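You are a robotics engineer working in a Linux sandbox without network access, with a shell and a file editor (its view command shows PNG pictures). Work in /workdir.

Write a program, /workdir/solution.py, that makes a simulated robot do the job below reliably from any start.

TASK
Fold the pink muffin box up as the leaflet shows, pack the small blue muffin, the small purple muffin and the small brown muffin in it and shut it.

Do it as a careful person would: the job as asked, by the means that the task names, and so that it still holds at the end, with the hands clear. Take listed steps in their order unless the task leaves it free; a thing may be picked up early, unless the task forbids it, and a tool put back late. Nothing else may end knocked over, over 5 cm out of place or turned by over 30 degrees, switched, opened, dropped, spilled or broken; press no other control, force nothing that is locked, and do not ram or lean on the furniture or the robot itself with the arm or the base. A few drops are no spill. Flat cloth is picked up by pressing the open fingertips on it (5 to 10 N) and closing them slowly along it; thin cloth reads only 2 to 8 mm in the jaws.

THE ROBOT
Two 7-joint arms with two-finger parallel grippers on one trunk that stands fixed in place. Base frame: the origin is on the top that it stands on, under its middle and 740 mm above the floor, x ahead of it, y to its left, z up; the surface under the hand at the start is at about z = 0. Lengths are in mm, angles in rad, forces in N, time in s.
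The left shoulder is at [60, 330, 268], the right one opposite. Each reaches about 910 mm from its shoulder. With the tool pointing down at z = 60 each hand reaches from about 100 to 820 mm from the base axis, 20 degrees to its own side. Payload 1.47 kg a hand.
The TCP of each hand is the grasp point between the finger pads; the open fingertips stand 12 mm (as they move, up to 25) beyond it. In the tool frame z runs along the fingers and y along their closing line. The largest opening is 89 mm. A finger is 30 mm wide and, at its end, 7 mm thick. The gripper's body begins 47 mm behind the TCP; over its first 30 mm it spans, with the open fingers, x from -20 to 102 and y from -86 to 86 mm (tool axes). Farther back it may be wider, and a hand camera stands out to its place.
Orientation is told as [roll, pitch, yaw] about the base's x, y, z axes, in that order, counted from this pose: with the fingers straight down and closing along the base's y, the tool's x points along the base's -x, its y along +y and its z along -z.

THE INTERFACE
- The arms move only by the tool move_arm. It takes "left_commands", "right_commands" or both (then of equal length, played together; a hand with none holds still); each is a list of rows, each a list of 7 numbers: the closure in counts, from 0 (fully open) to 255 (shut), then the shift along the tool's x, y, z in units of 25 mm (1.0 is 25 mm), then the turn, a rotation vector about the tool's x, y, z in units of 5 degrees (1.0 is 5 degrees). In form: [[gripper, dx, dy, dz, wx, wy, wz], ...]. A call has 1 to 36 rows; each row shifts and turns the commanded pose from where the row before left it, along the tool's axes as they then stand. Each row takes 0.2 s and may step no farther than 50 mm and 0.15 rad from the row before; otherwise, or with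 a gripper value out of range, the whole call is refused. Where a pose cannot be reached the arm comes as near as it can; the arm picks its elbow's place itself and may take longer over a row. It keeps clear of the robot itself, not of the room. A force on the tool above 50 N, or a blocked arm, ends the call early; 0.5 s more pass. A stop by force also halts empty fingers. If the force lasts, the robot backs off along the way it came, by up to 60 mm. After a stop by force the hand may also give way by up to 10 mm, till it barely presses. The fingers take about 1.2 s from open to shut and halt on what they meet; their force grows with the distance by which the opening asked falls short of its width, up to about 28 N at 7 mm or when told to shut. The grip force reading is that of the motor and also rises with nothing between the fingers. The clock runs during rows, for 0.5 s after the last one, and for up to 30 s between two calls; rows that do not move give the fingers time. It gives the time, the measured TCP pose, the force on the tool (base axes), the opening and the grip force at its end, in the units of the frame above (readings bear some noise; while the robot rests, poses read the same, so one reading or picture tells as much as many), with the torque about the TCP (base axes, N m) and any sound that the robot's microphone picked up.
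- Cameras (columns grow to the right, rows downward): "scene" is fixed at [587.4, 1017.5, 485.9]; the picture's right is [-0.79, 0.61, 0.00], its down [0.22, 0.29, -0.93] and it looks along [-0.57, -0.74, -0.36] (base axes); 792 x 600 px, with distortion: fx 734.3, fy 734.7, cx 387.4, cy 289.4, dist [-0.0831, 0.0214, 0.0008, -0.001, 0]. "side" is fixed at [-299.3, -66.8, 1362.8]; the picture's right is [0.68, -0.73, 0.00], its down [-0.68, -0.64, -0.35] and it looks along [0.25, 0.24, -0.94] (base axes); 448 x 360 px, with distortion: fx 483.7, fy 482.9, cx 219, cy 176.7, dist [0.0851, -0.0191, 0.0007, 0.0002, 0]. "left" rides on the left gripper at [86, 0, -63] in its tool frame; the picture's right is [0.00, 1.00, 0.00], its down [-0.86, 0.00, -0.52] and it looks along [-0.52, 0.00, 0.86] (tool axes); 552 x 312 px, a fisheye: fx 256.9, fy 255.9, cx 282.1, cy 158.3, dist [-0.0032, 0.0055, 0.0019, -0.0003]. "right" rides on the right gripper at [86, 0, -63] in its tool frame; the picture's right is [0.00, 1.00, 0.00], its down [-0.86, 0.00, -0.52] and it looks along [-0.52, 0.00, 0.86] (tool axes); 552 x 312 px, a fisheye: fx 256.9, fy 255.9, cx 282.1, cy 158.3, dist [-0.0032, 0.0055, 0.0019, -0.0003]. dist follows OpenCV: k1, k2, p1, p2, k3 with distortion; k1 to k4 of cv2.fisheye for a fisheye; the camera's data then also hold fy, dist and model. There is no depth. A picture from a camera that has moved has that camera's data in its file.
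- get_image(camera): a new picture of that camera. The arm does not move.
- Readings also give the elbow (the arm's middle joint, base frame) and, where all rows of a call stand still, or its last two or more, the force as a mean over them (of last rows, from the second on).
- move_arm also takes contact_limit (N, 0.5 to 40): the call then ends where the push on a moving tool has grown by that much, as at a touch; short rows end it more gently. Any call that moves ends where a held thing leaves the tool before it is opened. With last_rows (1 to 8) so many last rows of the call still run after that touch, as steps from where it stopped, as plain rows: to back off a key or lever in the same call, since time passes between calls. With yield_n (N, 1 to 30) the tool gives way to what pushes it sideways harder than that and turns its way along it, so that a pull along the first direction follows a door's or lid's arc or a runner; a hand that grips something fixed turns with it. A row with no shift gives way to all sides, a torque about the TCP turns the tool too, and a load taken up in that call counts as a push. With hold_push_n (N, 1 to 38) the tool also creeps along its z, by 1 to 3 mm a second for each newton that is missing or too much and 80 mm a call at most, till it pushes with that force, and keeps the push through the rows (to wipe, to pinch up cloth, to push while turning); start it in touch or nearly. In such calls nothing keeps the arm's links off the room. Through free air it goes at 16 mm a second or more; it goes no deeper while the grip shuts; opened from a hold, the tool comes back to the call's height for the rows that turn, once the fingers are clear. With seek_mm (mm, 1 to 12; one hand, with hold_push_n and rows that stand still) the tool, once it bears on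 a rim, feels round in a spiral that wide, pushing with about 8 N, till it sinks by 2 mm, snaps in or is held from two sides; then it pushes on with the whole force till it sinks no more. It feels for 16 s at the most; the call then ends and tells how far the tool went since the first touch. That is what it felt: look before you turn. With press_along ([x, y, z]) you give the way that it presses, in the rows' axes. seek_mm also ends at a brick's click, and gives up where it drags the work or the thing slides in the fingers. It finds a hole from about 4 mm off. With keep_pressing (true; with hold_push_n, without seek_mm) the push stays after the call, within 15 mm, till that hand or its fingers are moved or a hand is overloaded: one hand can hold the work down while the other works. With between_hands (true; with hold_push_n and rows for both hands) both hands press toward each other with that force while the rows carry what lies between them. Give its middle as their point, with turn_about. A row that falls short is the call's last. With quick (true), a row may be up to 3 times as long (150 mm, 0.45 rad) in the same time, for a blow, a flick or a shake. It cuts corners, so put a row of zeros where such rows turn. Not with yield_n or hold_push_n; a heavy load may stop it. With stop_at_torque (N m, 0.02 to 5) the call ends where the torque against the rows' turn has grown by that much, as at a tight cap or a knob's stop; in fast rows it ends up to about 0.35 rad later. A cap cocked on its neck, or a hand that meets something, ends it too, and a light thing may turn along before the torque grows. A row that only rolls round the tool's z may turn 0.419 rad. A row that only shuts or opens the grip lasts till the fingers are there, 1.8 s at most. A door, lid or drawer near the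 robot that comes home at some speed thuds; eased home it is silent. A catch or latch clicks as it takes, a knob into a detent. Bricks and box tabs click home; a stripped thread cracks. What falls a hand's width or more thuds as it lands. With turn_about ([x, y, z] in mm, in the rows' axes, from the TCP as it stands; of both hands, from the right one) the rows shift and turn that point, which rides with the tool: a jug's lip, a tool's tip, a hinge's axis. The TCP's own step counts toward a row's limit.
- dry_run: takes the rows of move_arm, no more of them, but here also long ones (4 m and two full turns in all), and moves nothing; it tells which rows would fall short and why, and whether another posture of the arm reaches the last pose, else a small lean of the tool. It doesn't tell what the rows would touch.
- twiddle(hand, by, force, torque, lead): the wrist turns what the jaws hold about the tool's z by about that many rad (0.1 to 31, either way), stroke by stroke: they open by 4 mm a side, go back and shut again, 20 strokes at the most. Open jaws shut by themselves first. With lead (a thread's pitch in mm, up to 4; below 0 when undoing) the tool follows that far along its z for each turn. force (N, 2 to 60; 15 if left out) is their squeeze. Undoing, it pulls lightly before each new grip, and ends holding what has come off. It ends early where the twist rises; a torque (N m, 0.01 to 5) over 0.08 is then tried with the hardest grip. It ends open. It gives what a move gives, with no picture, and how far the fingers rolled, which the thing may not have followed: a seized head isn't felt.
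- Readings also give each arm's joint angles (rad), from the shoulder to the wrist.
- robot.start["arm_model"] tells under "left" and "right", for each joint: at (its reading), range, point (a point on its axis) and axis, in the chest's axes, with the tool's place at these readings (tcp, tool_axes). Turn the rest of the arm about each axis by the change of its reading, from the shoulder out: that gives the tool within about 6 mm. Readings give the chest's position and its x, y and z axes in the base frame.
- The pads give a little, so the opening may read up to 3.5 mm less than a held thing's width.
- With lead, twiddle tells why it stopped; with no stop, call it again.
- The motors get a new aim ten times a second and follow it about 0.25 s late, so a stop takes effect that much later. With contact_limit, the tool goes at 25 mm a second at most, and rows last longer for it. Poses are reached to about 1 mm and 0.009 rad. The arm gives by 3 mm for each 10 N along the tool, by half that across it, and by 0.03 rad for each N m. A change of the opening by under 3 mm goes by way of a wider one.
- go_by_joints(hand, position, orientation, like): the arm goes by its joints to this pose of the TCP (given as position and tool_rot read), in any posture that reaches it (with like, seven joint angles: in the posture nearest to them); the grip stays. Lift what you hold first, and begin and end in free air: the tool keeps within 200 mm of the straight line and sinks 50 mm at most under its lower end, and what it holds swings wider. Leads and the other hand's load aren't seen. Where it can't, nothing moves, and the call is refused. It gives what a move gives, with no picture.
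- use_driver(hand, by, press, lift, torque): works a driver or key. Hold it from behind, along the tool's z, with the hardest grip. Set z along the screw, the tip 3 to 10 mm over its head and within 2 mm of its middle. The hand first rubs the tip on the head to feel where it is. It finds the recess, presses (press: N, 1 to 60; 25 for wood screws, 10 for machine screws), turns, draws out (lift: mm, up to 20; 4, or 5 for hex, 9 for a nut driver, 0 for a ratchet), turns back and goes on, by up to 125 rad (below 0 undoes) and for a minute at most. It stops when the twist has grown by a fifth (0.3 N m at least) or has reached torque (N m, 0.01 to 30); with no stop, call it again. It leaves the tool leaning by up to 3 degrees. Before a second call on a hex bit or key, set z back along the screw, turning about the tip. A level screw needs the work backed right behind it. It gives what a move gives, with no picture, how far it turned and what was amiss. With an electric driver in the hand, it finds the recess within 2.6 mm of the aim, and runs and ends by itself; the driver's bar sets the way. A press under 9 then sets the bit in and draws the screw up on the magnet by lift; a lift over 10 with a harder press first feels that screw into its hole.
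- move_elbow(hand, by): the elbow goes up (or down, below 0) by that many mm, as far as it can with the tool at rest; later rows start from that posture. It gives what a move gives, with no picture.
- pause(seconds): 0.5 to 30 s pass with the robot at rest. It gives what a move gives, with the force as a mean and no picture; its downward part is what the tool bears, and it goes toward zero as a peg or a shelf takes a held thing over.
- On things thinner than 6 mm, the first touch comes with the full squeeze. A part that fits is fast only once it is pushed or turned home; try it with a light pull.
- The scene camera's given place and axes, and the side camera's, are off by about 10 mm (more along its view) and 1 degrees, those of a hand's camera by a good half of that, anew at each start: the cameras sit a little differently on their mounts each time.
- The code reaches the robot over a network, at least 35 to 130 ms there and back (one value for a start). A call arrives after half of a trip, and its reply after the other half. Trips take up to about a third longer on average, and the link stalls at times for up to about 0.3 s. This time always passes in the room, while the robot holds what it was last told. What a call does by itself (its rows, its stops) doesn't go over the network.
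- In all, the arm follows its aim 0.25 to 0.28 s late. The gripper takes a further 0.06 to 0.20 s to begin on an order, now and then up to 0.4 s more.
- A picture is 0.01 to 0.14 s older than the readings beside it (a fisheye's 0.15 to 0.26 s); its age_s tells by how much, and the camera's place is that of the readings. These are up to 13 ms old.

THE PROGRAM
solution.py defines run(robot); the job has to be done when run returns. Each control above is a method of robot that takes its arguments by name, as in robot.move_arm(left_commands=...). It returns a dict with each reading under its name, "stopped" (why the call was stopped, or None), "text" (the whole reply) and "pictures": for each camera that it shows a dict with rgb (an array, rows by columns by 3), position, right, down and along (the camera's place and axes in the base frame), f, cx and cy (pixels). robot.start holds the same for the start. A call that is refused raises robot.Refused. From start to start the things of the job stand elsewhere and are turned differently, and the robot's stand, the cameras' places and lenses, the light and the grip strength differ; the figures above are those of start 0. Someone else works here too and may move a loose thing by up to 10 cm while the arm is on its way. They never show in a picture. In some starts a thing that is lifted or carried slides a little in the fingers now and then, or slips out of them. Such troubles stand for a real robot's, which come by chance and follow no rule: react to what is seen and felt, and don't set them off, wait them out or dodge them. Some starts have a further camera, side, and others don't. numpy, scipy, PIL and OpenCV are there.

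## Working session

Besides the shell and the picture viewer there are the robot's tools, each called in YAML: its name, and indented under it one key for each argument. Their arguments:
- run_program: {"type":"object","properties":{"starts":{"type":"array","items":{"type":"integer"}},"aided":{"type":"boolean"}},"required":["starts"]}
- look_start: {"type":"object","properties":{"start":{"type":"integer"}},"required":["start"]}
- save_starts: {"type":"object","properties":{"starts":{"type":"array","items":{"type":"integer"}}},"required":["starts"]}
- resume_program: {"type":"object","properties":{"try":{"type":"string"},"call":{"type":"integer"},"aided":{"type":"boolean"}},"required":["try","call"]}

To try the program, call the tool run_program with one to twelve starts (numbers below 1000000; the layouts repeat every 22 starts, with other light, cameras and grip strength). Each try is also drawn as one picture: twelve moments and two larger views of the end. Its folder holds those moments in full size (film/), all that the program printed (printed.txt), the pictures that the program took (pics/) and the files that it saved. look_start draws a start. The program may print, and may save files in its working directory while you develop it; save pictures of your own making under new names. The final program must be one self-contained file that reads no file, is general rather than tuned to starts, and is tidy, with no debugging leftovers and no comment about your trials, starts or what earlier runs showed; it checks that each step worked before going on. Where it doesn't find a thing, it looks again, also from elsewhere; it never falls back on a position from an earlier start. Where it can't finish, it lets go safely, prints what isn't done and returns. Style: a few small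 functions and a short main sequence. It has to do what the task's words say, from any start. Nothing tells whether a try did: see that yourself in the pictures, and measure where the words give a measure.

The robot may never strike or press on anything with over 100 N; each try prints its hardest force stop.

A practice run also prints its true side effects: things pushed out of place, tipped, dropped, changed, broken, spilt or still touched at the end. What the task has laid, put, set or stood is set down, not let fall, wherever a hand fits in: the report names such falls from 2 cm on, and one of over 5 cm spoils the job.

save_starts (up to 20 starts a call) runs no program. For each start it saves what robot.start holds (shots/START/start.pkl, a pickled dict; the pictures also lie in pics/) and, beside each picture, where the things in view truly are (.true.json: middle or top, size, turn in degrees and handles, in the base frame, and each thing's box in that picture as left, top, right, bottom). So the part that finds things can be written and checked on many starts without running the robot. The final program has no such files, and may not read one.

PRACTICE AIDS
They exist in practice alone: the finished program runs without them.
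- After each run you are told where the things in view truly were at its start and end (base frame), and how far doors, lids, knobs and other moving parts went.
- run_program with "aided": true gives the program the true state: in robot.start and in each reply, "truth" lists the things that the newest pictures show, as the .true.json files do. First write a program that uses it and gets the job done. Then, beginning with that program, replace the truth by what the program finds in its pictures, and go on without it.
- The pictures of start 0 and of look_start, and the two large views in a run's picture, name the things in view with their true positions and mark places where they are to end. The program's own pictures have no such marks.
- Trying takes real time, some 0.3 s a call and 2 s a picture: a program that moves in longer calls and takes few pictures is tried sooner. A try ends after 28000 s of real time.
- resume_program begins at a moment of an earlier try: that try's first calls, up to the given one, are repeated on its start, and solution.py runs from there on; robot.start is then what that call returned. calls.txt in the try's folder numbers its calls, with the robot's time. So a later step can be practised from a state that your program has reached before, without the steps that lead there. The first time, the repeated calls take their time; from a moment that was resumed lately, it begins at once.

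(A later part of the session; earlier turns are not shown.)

```bash
cd /workdir; ls; ls dev runs 2>/dev/null; cat dev/lib0.py
```

```text
__pycache__
dev
pics
runs
shots
solution.py
start0
v
dev:
e1.py
e10.py
e11.py
e12.py
e13.py
e14.py
e15.py
e16.py
e17.py
e18.py
e19.py
e2.py
e3.py
e4.py
e5.py
e6.py
e7.py
e8.py
e9.py
lg
lib0.py
lib1.py
mk

runs:
002_start0
003_start0
004_start0
005_start0
006_start0
007_start0
008_start0
009_start0
010_start0
011_start0
012_start0
013_start0
014_start0
015_start0
016_start0
017_start0
018_start0
019_start0
020_start0
021_start0
022_start0
023_start0
024_start0
import numpy as np, cv2, time, os, pickle
from scipy.spatial.transform import Rotation as Rot
np.set_printoptions(precision=1, suppress=True, linewidth=200)
R0 = np.diag([-1.0, 1.0, -1.0])
HANDS = ('left', 'right')
def rpy2R(r): return Rot.from_euler('xyz', r).as_matrix() @ R0
def R2rpy(R): return Rot.from_matrix(R @ R0).as_euler('xyz')
def RD(roll=0, pitch=0, yaw=0): return rpy2R(np.radians([roll, pitch, yaw]))
def rot(axis, deg): return Rot.from_rotvec(np.radians(deg) * np.array(axis, float) / np.linalg.norm(axis)).as_matrix()
X, Y, Z = np.eye(3)
def tipz(w): return 12.3 - 42.04 + np.sqrt(55 ** 2 - (w / 2 - 8.98) ** 2)
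def counts(w): return float(np.clip((1 - w / 88.9) * 255, 0, 255))
VERB = [0]; ABORT = [1]
class Abort(Exception): pass
LOG = open('log.txt', 'w')
REC = open('rec.pkl', 'wb')
def keep(n, r): pickle.dump((n, {k: v for k, v in r.items() if k != 'pictures'}), REC); REC.flush()
def log(*a): print(*a, file=LOG, flush=True)
SHORT = {'back wall':'BW','front wall':'FW','inner wall':'IW','wall top':'WT','left back ear':'LBE','left front ear':'LFE','left side':'LS','right back ear':'RBE','right front ear':'RFE','right side':'RS','lid':'LID','lid flap':'FL','left lid wing':'LW','right lid wing':'RW'}
def truth(r):
    return {t['name'].replace('pink muffin box', 'B').strip(): t for t in r.get('truth', [])}
def state(r):
    T = truth(r); b = T.get('B')
    return ('B(%.0f,%.0f,%.0f y%.0f t%.0f) ' % (*b['centre'], (b['yaw'] % 360) - 180, b['tilt']) if b else '') + ' '.join('%s %.0f' % (SHORT.get(n[2:], n), t['now']) for n, t in sorted(T.items()) if 'now' in t and abs(t['now']) > 1.5)
class Bot:
    def __init__(s, robot):
        s.r = robot; s.last = robot.start; s.n = 0
        s.w = {h: s.last[h + '_grip_width'] for h in HANDS}
        s.cmd = {h: s.pose(h) for h in HANDS}; s.dirty = {h: False for h in HANDS}
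    def pose(s, h):
        return np.array(s.last[h + '_position'], float), rpy2R(s.last[h + '_tool_rot'])
    def force(s, h):
        return np.array(s.last.get(h + '_mean force', s.last[h + '_wrist_force']))
    def rows(s, h, way, step=40, turn=0.13):
        p, R = s.cmd[h]; out = []; w0 = s.w[h]
        for w in way:
            q, Q = np.array(w[0], float), w[1]
            w1 = w[2] if len(w) > 2 and w[2] is not None else w0
            rv = Rot.from_matrix(R.T @ Q).as_rotvec()
            n = max(1, int(np.ceil(max(np.linalg.norm(q - p) / step, np.linalg.norm(rv) / turn) - 1e-6)))
            for i in range(1, n + 1):
                out.append((p + (q - p) * i / n, R @ Rot.from_rotvec(rv * i / n).as_matrix(), w0 + (w1 - w0) * i / n))
            p, R, w0 = q, Q, w1
        return out
    def play(s, poses, tag='', **kw):
        n = max(len(v) for v in poses.values())
        poses = {h: v + [v[-1]] * (n - len(v)) for h, v in poses.items()}
        for i in range(0, n, 36):
            args = {}
            for h, v in poses.items():
                p, R = s.cmd[h]; rows = []
                for q, Q, w in v[i:i + 36]:
                    rows.append([float(x) for x in (counts(w), *(R.T @ (q - p) / 25), *(np.degrees(Rot.from_matrix(R.T @ Q).as_rotvec()) / 5))])
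                    p, R = q, Q
                args[h + '_commands'] = rows; s.cmd[h] = (p, R); s.w[h] = w
            s.last = s.r.move_arm(**args, **kw); s.n += 1; keep(s.n, s.last)
            for h in poses:
                p, R = s.pose(h); F = s.force(h)
                if s.last['stopped'] or 'hold_push_n' in kw:
                    f = R.T @ F; s.cmd[h] = (p - R @ (f * [0.15, 0.15, 0.3]), s.cmd[h][1] if np.linalg.norm(R - s.cmd[h][1]) < 0.04 else R); s.dirty[h] = True
                elif s.dirty[h] and np.linalg.norm(F) < 1.6:
                    s.cmd[h] = (p, s.cmd[h][1]); s.dirty[h] = False
            if s.last['stopped']: break
        t = s.last['text']; line = '#%d %s ' % (s.n, tag)
        for h in poses:
            p, R = s.pose(h); e = p - poses[h][-1][0]
            line += '%s%s %sF%s w%.1f ' % (h[0].upper(), p.round().astype(int), 'e%s ' % e if np.abs(e).max() > 1.5 else '', s.force(h), s.last[h + '_grip_width'])
            if VERB[0] or 'block' in t: line += 'q%s el%s ' % (np.degrees(s.last[h + '_joint angles']).round(), s.last[h + '_elbow'])
        log(' '.join((line + short(s.last['stopped']) + ' | ' + state(s.last) + ' ' + ' '.join(l for l in t.split('\n') if 'sound' in l or 'short by' in l or 'hear' in l or 'leant' in l)).split()))
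        if ABORT[0] and ('blocked' in t or 'out of reach' in t):
            s.pic('scene'); s.pic('side'); raise Abort()
        return s.last
    def go(s, h, way, step=40, turn=0.13, still=0, tag='', **kw):
        v = s.rows(h, way, step, turn)
        return s.play({h: v + [v[-1]] * still}, tag, **kw)
    def go2(s, ways, step=40, turn=0.13, still=0, tag='', **kw):
        P = {h: s.rows(h, w, step, turn) for h, w in ways.items()}
        return s.play({h: v + [v[-1]] * still for h, v in P.items()}, tag, **kw)
    def pic(s, cam):
        r = s.r.get_image(camera=cam); s.n += 1; keep(s.n, r)
        log('#%d pic' % s.n, cam, state(r))
        return r
def tcp(tip, R, w=0, side=0):
    "TCP that puts the middle of the tips (side 0) or one pad's end (side +-1) at tip"
    return np.array(tip, float) - R @ np.array([0, side * w / 2, tipz(w)])
def frame(r):
    b = truth(r)['B']
    Rb = rot(Z, b['yaw'] - 180); c = np.array([b['centre'][0], b['centre'][1], 0.0])
    return c, Rb
def short(t):
    if not t: return ''
    t = t.replace('the force on the tool changed by as much as was asked', 'TOUCH').replace('stopped in ', '')
    return t.split('; the commanded')[0].replace(' (right hand)', 'R').replace(' (left hand)', 'L')
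def lift(b, h, dz=40):
    p, R = b.pose(h)
    for i in range(3):
        if not b.go(h, [(p + [0, 0, dz], R)], tag='lift')['stopped']: break
def press(b, h, tip, R, w, f, keep=False):
    tip = np.array(tip, float)
    b.go(h, [(tcp(tip + 40 * Z, R, w), R, w), (tcp(tip + 5 * Z, R, w), R, w)])
    b.go(h, [(tcp(tip - 8 * Z, R, w), R, w)], step=3, contact_limit=3, tag='touch')
    kw = dict(keep_pressing=True) if keep else {}
    b.go(h, [b.cmd[h]], still=4, hold_push_n=f, press_along=[float(x) for x in R.T @ -Z], tag='press', **kw)
def drag(b, h, goal, yaw=0):
    for k in range(4):
        c, Rb = frame(b.last)
        d = np.array([goal[0], goal[1], 0]) - c
        if np.linalg.norm(d) < 3: break
        p, R = b.cmd[h]
        b.go(h, [(p + d * 1.25, R)], step=8, hold_push_n=8, tag='drag')

def run(robot):
    try: main(robot)
    except Abort: log('ABORTED')
def rodr(a, t):
    K = np.array([[0, -a[2], a[1]], [a[2], 0, -a[0]], [-a[1], a[0], 0]]); return np.eye(3) + np.sin(t) * K + (1 - np.cos(t)) * K @ K
class Arm:
    def __init__(s, h, m):
        CH = np.array([0, 0, 267.8]); s.h = h
        s.at = np.array(m['at']); s.rng = np.array(m['range']); s.pt = np.array(m['point']) + CH
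        s.ax = np.array(m['axis']); s.ax /= np.linalg.norm(s.ax, axis=1)[:, None]
        s.tcp = np.array(m['tcp']) + CH; s.R = Rot.from_matrix(np.array(m['tool_axes']).T).as_matrix()
    def fk(s, q):
        R = np.eye(3); t = np.zeros(3); P = []; A = []
        for i in range(7):
            P.append(R @ s.pt[i] + t); A.append(R @ s.ax[i])
            Q = rodr(s.ax[i], q[i] - s.at[i]); t = R @ (s.pt[i] - Q @ s.pt[i]) + t; R = R @ Q
        return R @ s.tcp + t, R @ s.R, np.array(P), np.array(A)
    def ik(s, q, p, R, it=60, q0=None, k=0.0):
        q = np.array(q, float)
        for _ in range(it):
            pp, RR, P, A = s.fk(q)
            e = np.r_[(p - pp) / 300, Rot.from_matrix(R @ RR.T).as_rotvec()]
            J = np.vstack([np.cross(A, pp - P).T / 300, A.T])
            Ji = J.T @ np.linalg.inv(J @ J.T + 1e-5 * np.eye(6))
            d = Ji @ e
            if q0 is not None: d = d + k * (np.eye(7) - Ji @ J) @ (q0 - q)
            n = np.abs(d).max(); q += d * min(1, 0.15 / max(n, 1e-9))
            if n < 1e-4: break
        return q
    def posture(s, p, R):
        d = p - 150 * R[:, 2] - s.pt[0]; az = np.arctan2(d[1], d[0]); yaw = np.arctan2(-R[1, 0], -R[0, 0])
        sg = s.ax[0][2] > 0
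        q7 = (np.pi + (az - yaw) * (1 if sg else -1) + np.pi) % (2 * np.pi) - np.pi
        q0 = np.array([az if sg else -az, 0, 0, 2.3, 0, 0.8, q7])
        return s.ik(q0, p, R, q0=q0, k=0.3)
def arms(robot):
    m = robot.start.get('arm_model') or pickle.load(open('/workdir/shots/0/start.pkl', 'rb'))['arm_model']
    return {h: Arm(h, m[h]) for h in HANDS}
def joints(b, h, p, R):
    p = np.array(p, float); q = arms(b.r)[h].posture(p, R)
    b.last = b.r.go_by_joints(hand=h, position=[float(x) for x in p], orientation=[float(x) for x in R2rpy(R)], like=[float(x) for x in q]); b.n += 1; keep(b.n, b.last)
    b.cmd[h] = (p, R)
    log('#%d joints' % b.n, h, b.pose(h)[0], np.degrees(q).round(), np.degrees(b.last[h + '_joint angles']).round(), b.last['stopped'])
def dry(b, h, way, step=10):
    p, R = b.cmd[h]; rows = []; P = b.rows(h, way[:-1], 1000, 10) if len(way) > 1 else []
    cmd = b.cmd[h]; b.cmd[h] = P[-1][:2] if P else cmd; P += b.rows(h, way[-1:], step); b.cmd[h] = cmd
    for q, Q, w in P:
        rows.append([float(x) for x in (counts(w), *(R.T @ (q - p) / 25), *(np.degrees(Rot.from_matrix(R.T @ Q).as_rotvec()) / 5))]); p, R = q, Q
    t = b.r.dry_run(**{h + '_commands': rows})['text']; b.n += 1
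    import re
    m = re.search(r'rows? (\d+)', t)
    return (P[int(m.group(1)) - 1][0].round() if m else None), t[:150]
```

```bash
cd /workdir; cat dev/lib1.py; echo ------; cat dev/e17.py; echo -----; cat dev/e18.py; echo -----; cat dev/e19.py; cat dev/mk dev/lg
```

```text
def view(b, h, eye, target, yaw=0):
    "Put the hand's camera at eye looking at target (tool yaw as given)."
    eye = np.array(eye, float); d = np.array(target, float) - eye; d /= np.linalg.norm(d)
    R = RD(0, 0, yaw); a = R @ [-0.52, 0, 0.86]; a /= np.linalg.norm(a)
    ax = np.cross(a, d); R = rot(ax, np.degrees(np.arcsin(np.linalg.norm(ax)))) @ R
    b.go(h, [(eye - R @ [86, 0, -63], R)], still=2, tag='view')
    return b.pic(h)
class Box:
    def __init__(s, r): s.c, s.R = frame(r)
    def p(s, u, v, z=0): return s.c + s.R @ np.array([u, v, z], float)
    def d(s, u, v, z=0): return s.R @ np.array([u, v, z], float)
    def tool(s, yaw): return s.R @ RD(0, 0, yaw)
def ang(b, name): return truth(b.last).get('B ' + name, {}).get('now', np.nan)
def lean(R, toward, deg):
    return rot(np.cross(Z, toward), deg) @ R if deg else R
def hold(b, h, at, R, f=30, w=80):
    at = np.array(at, float)
    b.go(h, [(tcp(at + 90 * Z, R, w), R, w), (tcp(at + 6 * Z, R, w), R, w)], tag='to hold')
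    b.go(h, [(tcp(at - 8 * Z, R, w), R, w)], step=3, contact_limit=3, tag='touch')
    b.go(h, [b.cmd[h]], still=4, hold_push_n=f, keep_pressing=True, tag='hold')
def unhold(b, h, dz=90):
    p, R = b.pose(h); R = b.cmd[h][1]
    for i in range(3):
        if not b.go(h, [(p + [0, 0, 6], R), (p + [0, 0, dz], R)], step=20, still=1, tag='unhold')['stopped']: break
def edge_pose(point, o, R):
    "closed fingertips with their edge on the side -o at point"
    side = np.sign(R[:, 1] @ o)
    return (np.array(point) - R @ np.array([0, -side * 6, tipz(0)]), R, 0)
def carry(b, h, C, o, L, R, angles=(20, 45, 75), F=14):
    def arc(th): t = np.radians(th); return (L - 1) * (np.cos(t) * o + np.sin(t) * Z)
    def along(th): return [float(x) for x in R.T @ -arc(th) / (L - 1)]
    b.go(h, [edge_pose(C + (L + 8) * o + 90 * Z, o, R), edge_pose(C + (L + 8) * o + 8 * Z, o, R)], still=1, tag='to edge')
    b.go(h, [edge_pose(C + (L + 8) * o - 2.5 * Z, o, R)], step=5, still=2, tag='down')
    b.go(h, [edge_pose(C + (L + 1) * o - 2.5 * Z, o, R)], step=3, still=5, hold_push_n=F, press_along=along(0), tag='edge')
    a0 = 3
    for a1 in angles:
        p = b.cmd[h][0]; n = max(2, int(abs(a1 - a0) / 3))
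        b.go(h, [(p + arc(t) - arc(a0), R, 0) for t in np.linspace(a0, a1, n + 1)[1:]], still=1, hold_push_n=F, press_along=along((a0 + a1) / 2 if a0 > 5 else 3), tag='carry %d' % a1)
        a0 = a1
        if np.linalg.norm(b.force(h)) < 3: log('SLIPPED'); raise Abort
    p = b.pose(h)[0]
    b.go(h, [(p + arc(a0) * 0.1, R, 0), (p + arc(a0) * 0.1 + (L + 10 - L * np.cos(np.radians(a0))) * o, R, 0)], step=6, still=2, tag='release')
def overfold(b, h, C, o, L, R, top=170, r=38, tilt=(10, 30), z0=18):
    def at(th):
        t = np.radians(th); e = np.cos(t) * o + np.sin(t) * Z; n = np.sin(t) * o - np.cos(t) * Z
        return edge_pose(C + r * e + 1.5 * n, o, lean(R, o, np.interp(th, [45, 130], tilt)))
    Q = lean(R, o, tilt[0])
    b.go(h, [edge_pose(C + (L + 6) * o + z0 * Z, o, Q)], step=15, still=1, tag='behind')
    for a0, a1 in [(45, 100), (100, 140), (140, top - 10), (top - 10, top)]:
        b.go(h, [at(t) for t in np.linspace(a0, a1, int((a1 - a0) / 8) + 2)], step=6, still=3, tag='fold %d' % a1)
    b.go(h, [at(t) for t in np.arange(top, 69, -10)], step=8, still=1, tag='unfold')
    p, Q, w = at(70)
    b.go(h, [(p + 25 * o, Q, 0), (p + 25 * o + 70 * Z, R, 0)], still=1, tag='away')
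def ear(b, h, B, su, sv, R, top=165, z=10, r=35, a0=-40):
    H = B.p(su * 78, sv * 78, z)
    def at(ph, extra=0):
        t = np.radians(ph); e = B.d(-su * np.sin(t), sv * np.cos(t)); n = B.d(su * np.cos(t), sv * np.sin(t))
        s = 15 * abs(n @ R[:, 0]) + 13 * abs(n @ R[:, 1])
        return (tcp(H + r * e + (1.5 + s + extra) * n, R), R, 0)
    p = at(a0, 6)[0]
    b.go(h, [(p + 70 * Z, R, 0), (p, R, 0)], still=1, tag='to ear')
    for x, y in [(a0, 90), (90, top - 20), (top - 20, top)]:
        b.go(h, [at(t) for t in np.linspace(x, y, int((y - x) / 10) + 2)], step=10, still=3, tag='ear %d' % y)
    b.go(h, [at(t) for t in np.arange(top, 64, -10)] + [(at(65)[0] + 70 * Z, R, 0)], step=20, still=1, tag='back')
def start(robot):
    b = Bot(robot)
    for h in HANDS: b.w[h] = 0 if b.w[h] < 2 else b.w[h]
    return b
def side_in(b, h, B, su, R, v=0, u=74):
    o = B.d(su, 0)
    b.go(h, [edge_pose(B.p(su * 103, v, 100), o, R), edge_pose(B.p(su * 103, v, 40), o, R)], tag='to side')
    b.go(h, [edge_pose(B.p(su * u, v, 40), o, R)], step=8, still=2, tag='side in')
    b.go(h, [edge_pose(B.p(su * 92, v, 40), o, R)], step=4, tag='side out')
    b.go(h, [edge_pose(B.p(su * 95, v, 100), o, R)], tag='up')
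def jaw(B, R, v, z, w, rho):
    "outer fingertip's pad edge at (0, v, z), hand leaning outward by rho"
    o = B.d(0, 1); Q = lean(R, o, rho)
    return (tcp(B.p(0, v, z), Q, w, np.sign(R[:, 1] @ o)), Q, w)
def roll_over(b, h, B, R):
    b.go(h, [jaw(B, R, 140, 110, 70, 25), jaw(B, R, 140, 22, 70, 25)], still=1, tag='to wall')
    b.go(h, [jaw(B, R, 83 + 44 * np.cos(t), 44 * np.sin(t) - 1, 70, 25) for t in np.radians(np.arange(35, 91, 5))], still=3, tag='wall up')
    b.pic('scene')
    for psi, rho in [(-8, 28), (15, 18), (35, 8), (50, 2), (65, 0), (80, 0)]:
        t = np.radians(psi); vi = 81.5 - 38 * np.cos(t) - 1.5 * np.sin(t); zi = 58 - 38 * np.sin(t) + 1.5 * np.cos(t)
        w = (83 - vi) / np.cos(np.radians(rho))
        P = jaw(B, R, 83, zi - w * np.sin(np.radians(rho)), w, rho)
        b.play({h: [(p, Q, w) for p, Q, _ in b.rows(h, [P], step=6)] + [P] * 3}, tag='psi %d' % psi)
    P = jaw(B, R, 83, 18, 9, 0)
    b.play({h: [(P[0], P[1], 0)] * 5}, tag='pinch')
------
def main(robot):
    b = Bot(robot)
    joints(b,'left',(300,330,330),RD(0,0,90))
    R=RD(0,0,0)
    b.go('right',[((280,121,250),R,80),((280,121,40),R,80)])
    b.go('right',[((500,121,40),R,80)],step=15)
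    b.go('right',[((470,121,100),R,0),((250,155,100),R,0)])
    view(b,'right',(440,20,215),(575,20,120))
    view(b,'right',(440,190,215),(575,190,120))
    b.go('right',[((250,155,100),R,0)])
    c,Rb = frame(b.pic('side'))
    press(b,'right',c+[0,-70,3],RD(0,0,0),0,8)
    drag(b,'right',(320,20))
    lift(b,'right',100)
    B = Box(b.pic('side'))
    view(b,'right',B.p(-20,110,170),B.p(0,110,0))
    view(b,'right',B.p(-20,-200,190),B.p(0,-200,0),-30)
    b.pic('side')
    hold(b,'right',B.p(-60,0,3),B.tool(0))
    o=B.d(1,0); C=B.p(76.5,0,1.5)
    carry(b,'left',C,o,51,B.tool(90))
    overfold(b,'left',C,o,51,B.tool(90))
    unhold(b,'right')
    b.go('right',[(B.p(-135,0,130),B.tool(-90),0)])
    B = Box(b.pic('side'))
    b.go('left',[(B.p(60,0,130),B.tool(180),80)])
    hold(b,'left',B.p(50,0,3),B.tool(180))
    o=B.d(-1,0); C=B.p(-76.5,0,1.5)
    carry(b,'right',C,o,51,B.tool(-90))
    overfold(b,'right',C,o,51,B.tool(-90),top=175)
    unhold(b,'left')
    b.pic('scene'); b.pic('side')
-----
def main(robot):
    b = start(robot)
    B = Box(b.pic('side'))
    b.go2({'left':[(B.p(60,150,150),B.tool(90),0)],'right':[(B.p(-40,-170,130),B.tool(-90),60)]})
    hold(b,'right',B.p(0,-170,3),B.tool(-90),15,60)
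    ear(b,'left',B,1,1,B.tool(90))
    ear(b,'left',B,-1,1,B.tool(90),top=175)
    unhold(b,'right')
    B = Box(b.pic('side'))
    hold(b,'left',B.p(0,150,3),B.tool(90),15,60)
    ear(b,'right',B,1,-1,B.tool(-90),top=175)
    ear(b,'right',B,-1,-1,B.tool(-90),top=175)
    unhold(b,'left')
    B = Box(b.pic('side'))
    b.go('left',[(B.p(0,200,120),B.tool(180),0)])
    hold(b,'right',B.p(0,-20,3),B.tool(-180),30,80)
    o=B.d(0,1); C=B.p(0,136,1.5)
    b.pic('scene')
    carry(b,'left',C,o,51,B.tool(180),F=16)
    overfold(b,'left',C,o,51,B.tool(180),top=160)
    b.pic('scene'); b.pic('side')
-----
def main(robot):
    b = start(robot)
    unhold(b,'right')
    B = Box(b.pic('side'))
    hold(b,'right',B.p(0,-55,3),lean(B.tool(-180),B.d(0,-1),10),30,0)
    side_in(b,'left',B,1,B.tool(90),v=55)
    side_in(b,'left',B,-1,B.tool(90),v=55)
    o=B.d(0,1); C=B.p(0,81.5,1.5)
    b.go('left',[(B.p(0,160,140),B.tool(180),0)])
    carry(b,'left',C,o,60,B.tool(180),F=14)
    b.pic('scene')
    roll_over(b,'left',B,B.tool(180))
    b.pic('scene'); b.pic('left')
#!/bin/bash
cd /workdir; cat dev/lib0.py dev/lib1.py dev/$1.py > solution.py; python3 -m py_compile solution.py
#!/bin/bash
cd /workdir; d=$(ls -d runs/* | tail -1); echo $d; tail -n ${1:-200} $d/log.txt
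```

View /workdir/v/leaflet.png

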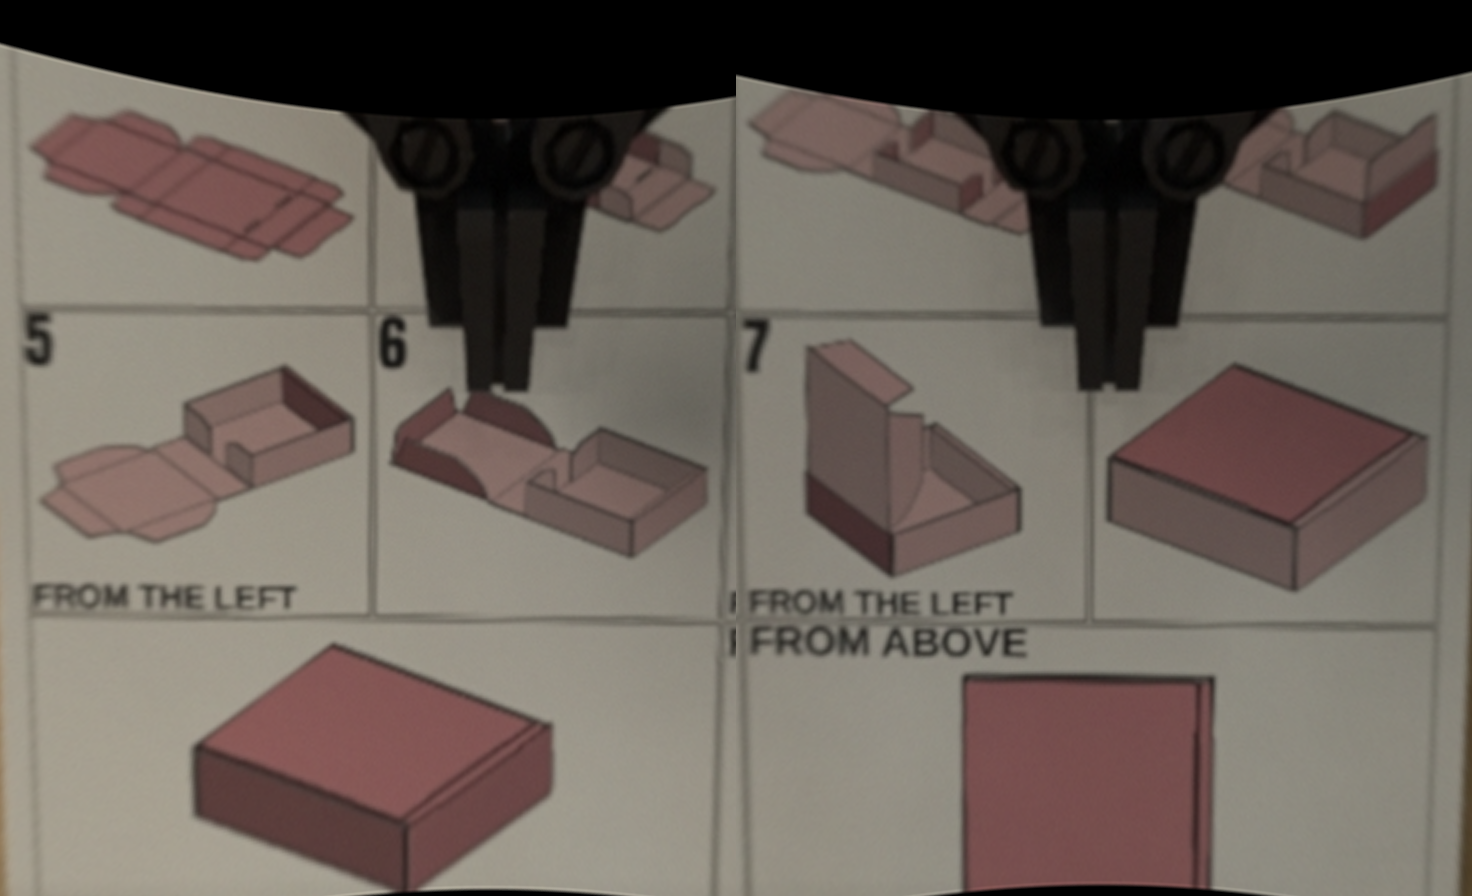

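View /workdir/start0/pics/000_scene.png

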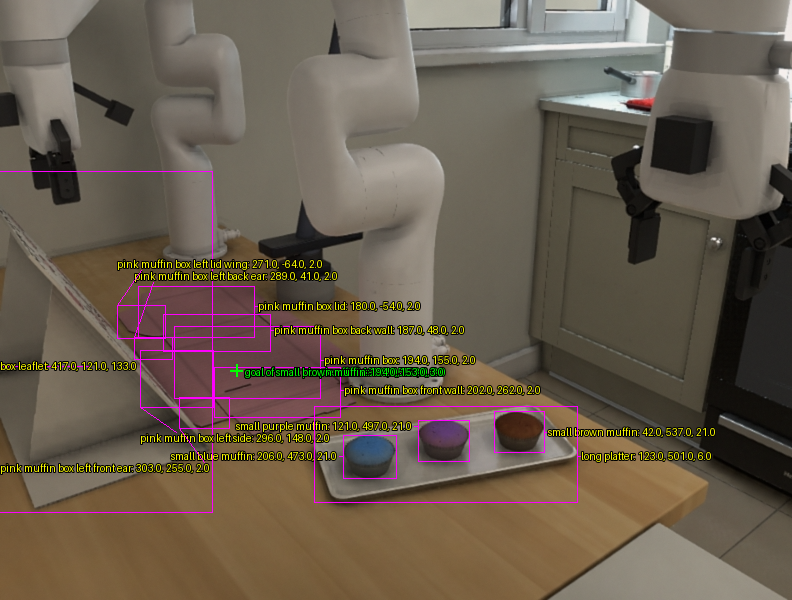

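View /workdir/v/gripper.png

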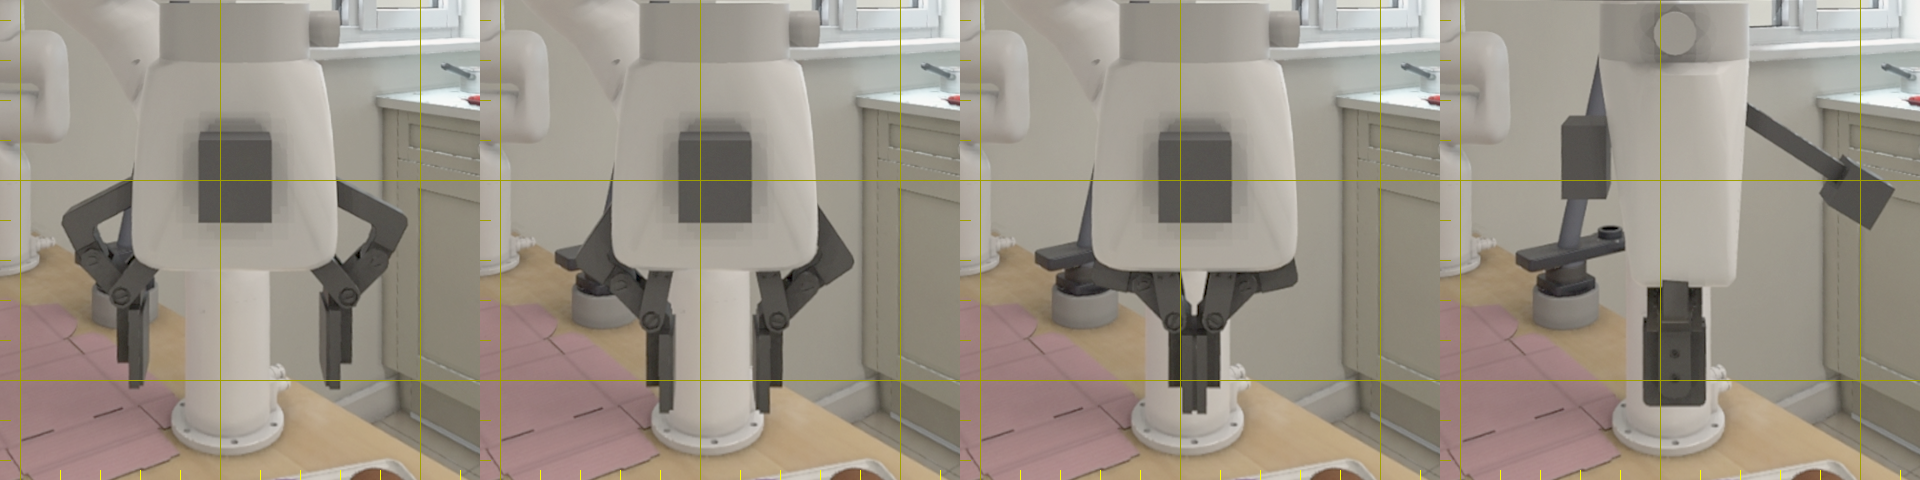

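```bash
cd /workdir; cat runs/023_start0/log.txt | cut -c1-260; cat runs/024_start0/log.txt | cut -c1-260; ls runs/024_start0 runs/024_start0/pics runs/023_start0/pics
```

```text
#1 pic side B(332,14,2 y-4 t0) LBE -22 LFE -22 LS 84 RBE -33 RFE -33 RS 84
#2 L[402 159 150] F[ 0.5 -0.4 -0.4] w0.1 R[ 281 -154 129] F[-0.9 0.2 0.1] w60.0 | B(332,14,2 y-4 t0) LBE -22 LFE -22 RBE -33
#3 to hold R[ 320 -155 31] F[ 0. 0.8 -0.8] w60.0 | B(332,14,2 y-4 t0) LBE -22 LFE -22 RBE -33
#4 touch R[ 321 -155 24] e[1.3 0.2 7.9] F[-0.4 0. 0.7] w60.0 row 4R: TOUCH | B(332,14,2 y-4 t0) LBE -22 LFE -22 RBE -33
#5 hold R[ 322 -156 23] F[-2.4 -1.8 13.8] w62.3 | B(332,14,2 y-4 t0) LBE -22 LFE -22 RBE -33
#6 to ear L[459 91 35] e[-0.1 -1.6 0.3] F[-0.4 -0.3 -0.2] w0.1 | B(332,14,2 y-4 t0) LBE -22 LFE -22 LS 84 RBE -33
#7 ear 90 L[381 105 34] F[-0.1 1. 0.2] w0.1 | B(332,15,2 y-4 t0) LBE -22 LFE 92 LS 90 RBE -33
#8 ear 145 L[376 71 35] F[-0.4 0.5 0.7] w0.1 | B(332,15,2 y-4 t0) LBE -22 LFE 141 LS 88 RBE -33
#9 ear 165 L[387 58 35] F[-0.2 0.6 -0.1] w0.1 | B(332,15,2 y-4 t0) LBE -22 LFE 160 LS 78 RBE -33
#10 back L[395 122 105] F[ 0.4 -0.1 -1. ] w0.1 | B(332,15,2 y-4 t0) LBE -22 LFE 85 LS 77 RBE -33
#11 to ear L[218 108 36] F[-0.1 -0.4 0.5] w0.1 | B(332,15,2 y-4 t0) LBE -22 RBE -33 RFE -33 RS 84
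#12 ear 90 L[295 110 35] F[-0.4 1. -0.5] w0.1 | B(332,15,2 y-4 t0) LBE -22 LFE 85 RFE 94 RS 90
#13 ear 155 L[291 71 36] e[ 0.4 -0.6 1.8] F[0.4 0.3 0.2] w0.1 | B(332,15,2 y-4 t0) LBE -22 LFE 85 RBE -33 RFE 148 RS 82
#14 ear 175 L[276 62 34] F[1.4 0.6 0.4] w0.1 | B(332,15,2 y-4 t0) LBE -22 LFE 85 RBE -33 RFE 172 RS 81
#15 back L[285 128 105] F[-0.3 -0.3 -0.2] w0.1 | B(332,15,2 y-4 t0) LBE -22 LFE 85 RBE -33 RFE 92
#16 unhold R[ 321 -155 26] e[ -0.8 0. -87.7] F[-0.4 -0.1 -0.1] w59.1 row 2R: the held thing left the tool | B(332,15,2 y-4 t0) LBE -22 LFE 85 RBE -33 RFE 92
#17 unhold R[ 321 -155 114] F[-1. -0.1 0.9] w59.1 | B(332,15,2 y-4 t0) LBE -22 LFE 85 RBE -33 RFE 92 RS 81
#18 pic side B(332,15,2 y-4 t0) LBE -22 LFE 85 RBE -33 RFE 92 RS 81
#19 to hold L[341 165 30] e[-1.7 0.8 -0.2] F[-0.1 1. -1.3] w59.5 | B(332,15,2 y-4 t0) LBE -22 LFE 85 RBE -33 RFE 92
#20 touch L[342 165 24] e[-0.1 0.1 8. ] F[-0.7 0.4 1.3] w59.5 row 4L: TOUCH | B(332,15,2 y-4 t0) LBE -22 LFE 85 RBE -33 RFE 92
#21 hold L[343 164 23] F[-1.9 3.9 13.2] w61.6 | B(332,14,2 y-4 t0) LBE -22 LFE 85 RBE -33 RFE 92
#22 to ear R[447 -81 36] F[-0.5 0.7 0.2] w0.0 | B(332,14,2 y-4 t0) LBE -22 LFE 85 LS 77 RFE 92 RS 81
#23 ear 90 R[368 -83 34] F[-0.1 -0.9 0.1] w0.0 | B(332,14,2 y-4 t0) LBE 90 LFE 85 LS 90 RBE -33 RFE 92
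#24 ear 155 R[373 -44 34] F[-0.3 -0.4 0.5] w0.0 | B(332,14,2 y-4 t0) LBE 148 LFE 85 LS 83 RBE -33 RFE 92 RS 81
#25 ear 175 R[387 -34 35] F[-0.7 -0.2 0. ] w0.0 | B(332,14,2 y-4 t0) LBE 169 LFE 85 LS 76 RBE -33 RFE 92 RS 81
#26 back R[ 378 -100 105] F[-0.5 -0.2 -0.3] w0.0 | B(332,14,2 y-4 t0) LBE 90 LFE 85 LS 71 RBE -33 RFE 92
#27 to ear R[203 -64 36] e[-1.8 0. 1.6] F[ 0.2 -0.3 0.7] w0.0 | B(332,14,2 y-4 t0) LFE 85 LS 71 RBE -33 RFE 92 RS 81
#28 ear 90 R[282 -78 35] F[-0.1 -1.1 0.6] w0.0 | B(332,14,2 y-4 t0) LBE 90 LFE 85 RBE 90 RFE 92 RS 89
#29 ear 155 R[283 -37 34] F[ 0.5 -0.6 0.6] w0.0 | B(332,14,2 y-4 t0) LBE 90 LFE 85 LS 71 RBE 149 RFE 92 RS 83
#30 ear 175 R[270 -26 34] F[ 0.3 -0.2 0.2] w0.0 | B(332,14,2 y-4 t0) LBE 90 LFE 85 LS 71 RBE 170 RFE 92 RS 77
#31 back R[270 -93 105] F[-0.6 0.4 0.1] w0.0 | B(332,14,2 y-4 t0) LBE 90 LFE 85 RBE 90 RFE 92 RS 75
#32 unhold L[342 164 27] e[ -2. 0.1 -86.6] F[ 0.2 -0.4 0. ] w59.6 row 3L: the held thing left the tool | B(332,14,2 y-4 t0) LBE 90 LFE 85 RBE 90 RFE 92 RS 75
#33 unhold L[344 164 112] F[-0.8 -0.2 0.3] w59.6 | B(332,14,2 y-4 t0) LBE 90 LFE 85 RBE 90 RFE 92 RS 75
#34 pic side B(332,14,2 y-4 t0) LBE 90 LFE 85 RBE 90 RFE 92 RS 75
#35 L[346 213 120] F[0.6 0.8 0.4] w0.0 | B(332,14,2 y-4 t0) LBE 90 LFE 85 RBE 90 RFE 92 RS 75
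#36 to hold R[331 -6 25] F[-0.3 0.7 0. ] w79.3 | B(332,14,2 y-4 t0) LBE 90 LFE 85 LS 71 RBE 90 RFE 92 RS 75
#37 touch R[331 -6 19] e[0.2 0.1 8.1] F[ 0.1 -0.2 0.6] w80.2 row 4R: TOUCH | B(332,14,2 y-4 t0) LBE 90 LFE 85 LS 71 RBE 90 RFE 92 RS 75
#38 hold R[331 -4 16] e[ 0.5 2.3 -2.4] F[-6.3 -5.2 25.8] w84.3 | B(332,15,1 y-4 t0) LBE 90 LFE 85 LS 71 RBE 90 RFE 92 RS 75
#39 pic scene B(332,15,1 y-4 t0) LBE 90 LFE 85 LS 71 RBE 90 RFE 92 RS 75
#40 to edge L[346 214 34] F[-0.6 0. 0. ] w0.0 | B(333,15,1 y-4 t0) LBE 90 LFE 85 LS 71 RBE 90 RFE 92 RS 75
#41 down L[345 214 24] F[-2.6 0.8 6.4] w0.0 | B(333,15,1 y-4 t0) LBE 90 LFE 85 LS 71 RBE 90 RFE 92 RS 75
#42 edge L[346 207 24] F[ 2.2 15.7 6. ] w0.0 | B(333,15,1 y-4 t0) LBE 90 LFE 85 LS 71 RBE 90 RFE 92 RS 75
#43 carry 20 L[345 205 38] e[-0.4 2.9 1.4] F[ 3.6 14.6 2.4] w0.0 | B(333,14,1 y-4 t0) IW 8 LBE 90 LFE 85 LS 71 RBE 90 RFE 92 RS 75 WT 8
#44 carry 45 L[344 193 58] e[0.7 1.9 2.3] F[-0.1 14.4 8.7] w0.0 | B(333,14,1 y-4 t0) IW 29 LBE 90 LFE 85 LS 71 RBE 90 RFE 92 RS 75 WT 13
#45 carry 75 L[342 167 73] e[-0.1 -2. 4. ] F[-4. 5.2 13.6] w0.0 | B(333,14,1 y-4 t0) IW 76 LBE 90 LFE 85 LS 71 RBE 90 RFE 92 RS 75 WT 4
#46 release L[344 216 77] F[-0.2 -0.1 -0.2] w0.0 | B(333,14,1 y-4 t0) IW 36 LBE 90 LFE 85 LS 71 RBE 90 RFE 92 RS 75
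#47 behind L[346 217 43] F[ 0.2 -1. -0.6] w0.0 | B(333,14,1 y-4 t0) IW 36 LBE 90 LFE 85 LS 71 RBE 90 RFE 92 RS 75
#48 fold 100 L[343 160 61] e[ 0.5 -0. 1.7] F[-0.6 1.1 3.6] w0.0 | B(333,14,1 y-4 t0) IW 96 LBE 90 LFE 85 LS 71 RBE 90 RFE 92 RS 75 WT 8
#49 fold 140 L[340 139 46] F[0. 2.4 0.9] w0.0 | B(333,14,1 y-4 t0) IW 135 LBE 90 LFE 85 LS 71 RBE 90 RFE 92 RS 75 WT 9
#50 fold 150 L[340 135 41] F[0.4 2.1 1.3] w0.0 | B(333,14,1 y-4 t0) IW 144 LBE 90 LFE 85 LS 71 RBE 90 RFE 92 RS 75 WT 9
#51 fold 160 L[340 132 36] F[-1.5 1.1 3. ] w0.0 | B(333,15,1 y-4 t0) IW 155 LBE 90 LFE 85 LS 71 RBE 90 RFE 92 RS 75 WT 10
#52 unfold L[344 176 60] F[-0.1 0.1 0.8] w0.0 | B(334,15,1 y-4 t0) IW 85 LBE 90 LFE 85 LS 71 RBE 90 RFE 92 RS 75
#53 away L[346 201 130] F[-0.5 0.5 0. ] w0.0 | B(334,15,1 y-4 t0) IW 85 LBE 90 LFE 85 LS 71 RBE 90 RFE 92 RS 75
#54 pic scene B(334,15,1 y-4 t0) IW 85 LBE 90 LFE 85 LS 71 RBE 90 RFE 92 RS 75
#55 pic side B(334,15,1 y-4 t0) IW 85 LBE 90 LFE 85 LS 71 RBE 90 RFE 92 RS 75
#1 unhold R[331 -8 93] e[ -1.4 -4.5 -12.9] F[0.4 0.5 0.6] w85.2 | B(333,13,2 y-4 t0) IW 79 LBE 89 LFE 85 LS 73 RBE 91 RFE 91 RS 75
#2 pic side B(333,13,2 y-4 t0) IW 79 LBE 89 LFE 85 LS 73 RBE 91 RFE 91 RS 75
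#3 to hold R[325 -50 29] e[-3.7 -4. -4.2] F[-1.1 0.8 1.5] w5.9 row 5R: the force on the tool passed its limit at 50 N (the readings are from after the stop) | B(333,13,2 y-4 t0) IW 79 LBE 89 LFE 85 LS 73 RBE 91 RFE 91 RS 75
#4 touch R[325 -50 29] e[-3.5 -3.9 10.1] F[ 0. -0.3 0.1] w0.1 row 2R: TOUCH | B(334,16,2 y-4 t0) IW 79 LBE 89 LFE 85 LS 73 RBE 91 RFE 91 RS 75
#5 hold R[326 -49 26] e[ 1. 1.1 -2.7] F[-6. -6.9 22.8] w0.1 | B(336,17,1 y-4 t0) IW 79 LBE 89 LFE 85 LS 73 RBE 91 RFE 91 RS 75
#6 to side L[447 58 64] e[ 1. -2. -0.5] F[ 0.9 -0.4 -0.2] w0.3 | B(336,18,1 y-4 t0) IW 79 LBE 89 LFE 85 LS 73 RBE 91 RFE 91 RS 75
#7 side in L[424 66 65] e[7. 4.1 0.2] F[10.9 5. -1.3] w0.3 | B(333,21,1 y-2 t0) IW 79 LBE 89 LFE 85 LS 92 RBE 91 RFE 91 RS 75
#8 side out L[435 62 64] F[-0.3 -0.7 -0.6] w0.3 | B(333,21,1 y-2 t0) IW 79 LBE 89 LFE 85 LS 84 RBE 91 RFE 91 RS 75
#9 up L[439 61 123] e[ 1.8 0.2 -1.1] F[-0.4 0.8 -1. ] w0.3 | B(333,21,1 y-2 t0) LBE 89 LFE 85 LS 84 RBE 91 RFE 91 RS 75
#10 to side L[276 74 126] e[48.3 -1.9 61.5] F[-0.2 2. 0.5] w0.3 row 6R: the force on the tool passed its limit at 59 N (the readings are from after the stop) (hand on the other arm) | B(325,36,2 y-2 t0) IW 79 LBE 88 LFE 84 LS 85 RBE 80 RFE 91 RS 74
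#11 side in L[279 70 88] e[22.2 -2.9 23.5] F[ 0.4 -0.4 0.3] w0.3 row 9R: the force on the tool passed its limit at 54 N (the readings are from after the stop) | B(325,51,2 y-2 t0) IW 79 LBE 88 LFE 84 LS 84 RBE 80 RFE 91 RS 74
#12 side out L[238 76 65] F[-0.4 0.1 1.1] w0.3 | B(325,48,2 y-2 t0) IW 79 LBE 88 LFE 84 LS 84 RBE 80 RFE 91 RS 63
#13 up L[237 73 124] e[ 0.5 -1.9 -0.7] F[-0.9 0.4 -0.5] w0.3 | B(325,48,2 y-2 t0) LBE 88 LFE 84 LS 84 RBE 80 RFE 91 RS 66
#14 L[345 171 143] e[ 0.9 -1.3 2.6] F[ 0.8 -0.2 0.7] w0.3 | B(325,47,2 y-2 t0) IW 79 LBE 88 LFE 84 LS 84 RBE 80 RFE 91 RS 66
#15 to edge L[343 168 34] F[-0.8 -0.4 -0.2] w0.3 | B(325,47,2 y-2 t0) IW 79 LBE 88 LFE 84 LS 84 RBE 80 RFE 91 RS 66
#16 down L[344 170 27] e[0.4 1.7 3.6] F[-3.4 1.8 8.5] w0.3 | B(325,47,2 y-2 t0) IW 79 LBE 88 LFE 84 LS 84 RBE 80 RFE 91 RS 66
#17 edge L[344 150 27] e[ 1.1 -11.2 3.9] F[0.5 4.3 8.3] w0.3 | B(325,47,2 y-2 t0) IW 79 LBE 88 LFE 84 LS 84 RBE 80 RFE 91 RS 66
#18 carry 20 L[340 119 40] e[ -3.8 -26.7 -2.5] F[ 0.7 -0.4 -0.8] w0.3 | B(325,47,2 y-2 t0) IW 79 LBE 88 LFE 105 LS 81 RBE 80 RFE 91 RS 66
SLIPPED
ABORTED
runs/023_start0/pics:
086_side.json
086_side.png
087_side.json
087_side.png
109_side.json
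109_side.png
128_side.json
128_side.png
134_scene.json
134_scene.png
151_scene.json
151_scene.png
152_side.json
152_side.png

runs/024_start0:
calls.txt
film
film.png
log.txt
pics
printed.txt
rec.pkl
solution.py

runs/024_start0/pics:
154_side.json
154_side.png
156_side.json
156_side.png
```

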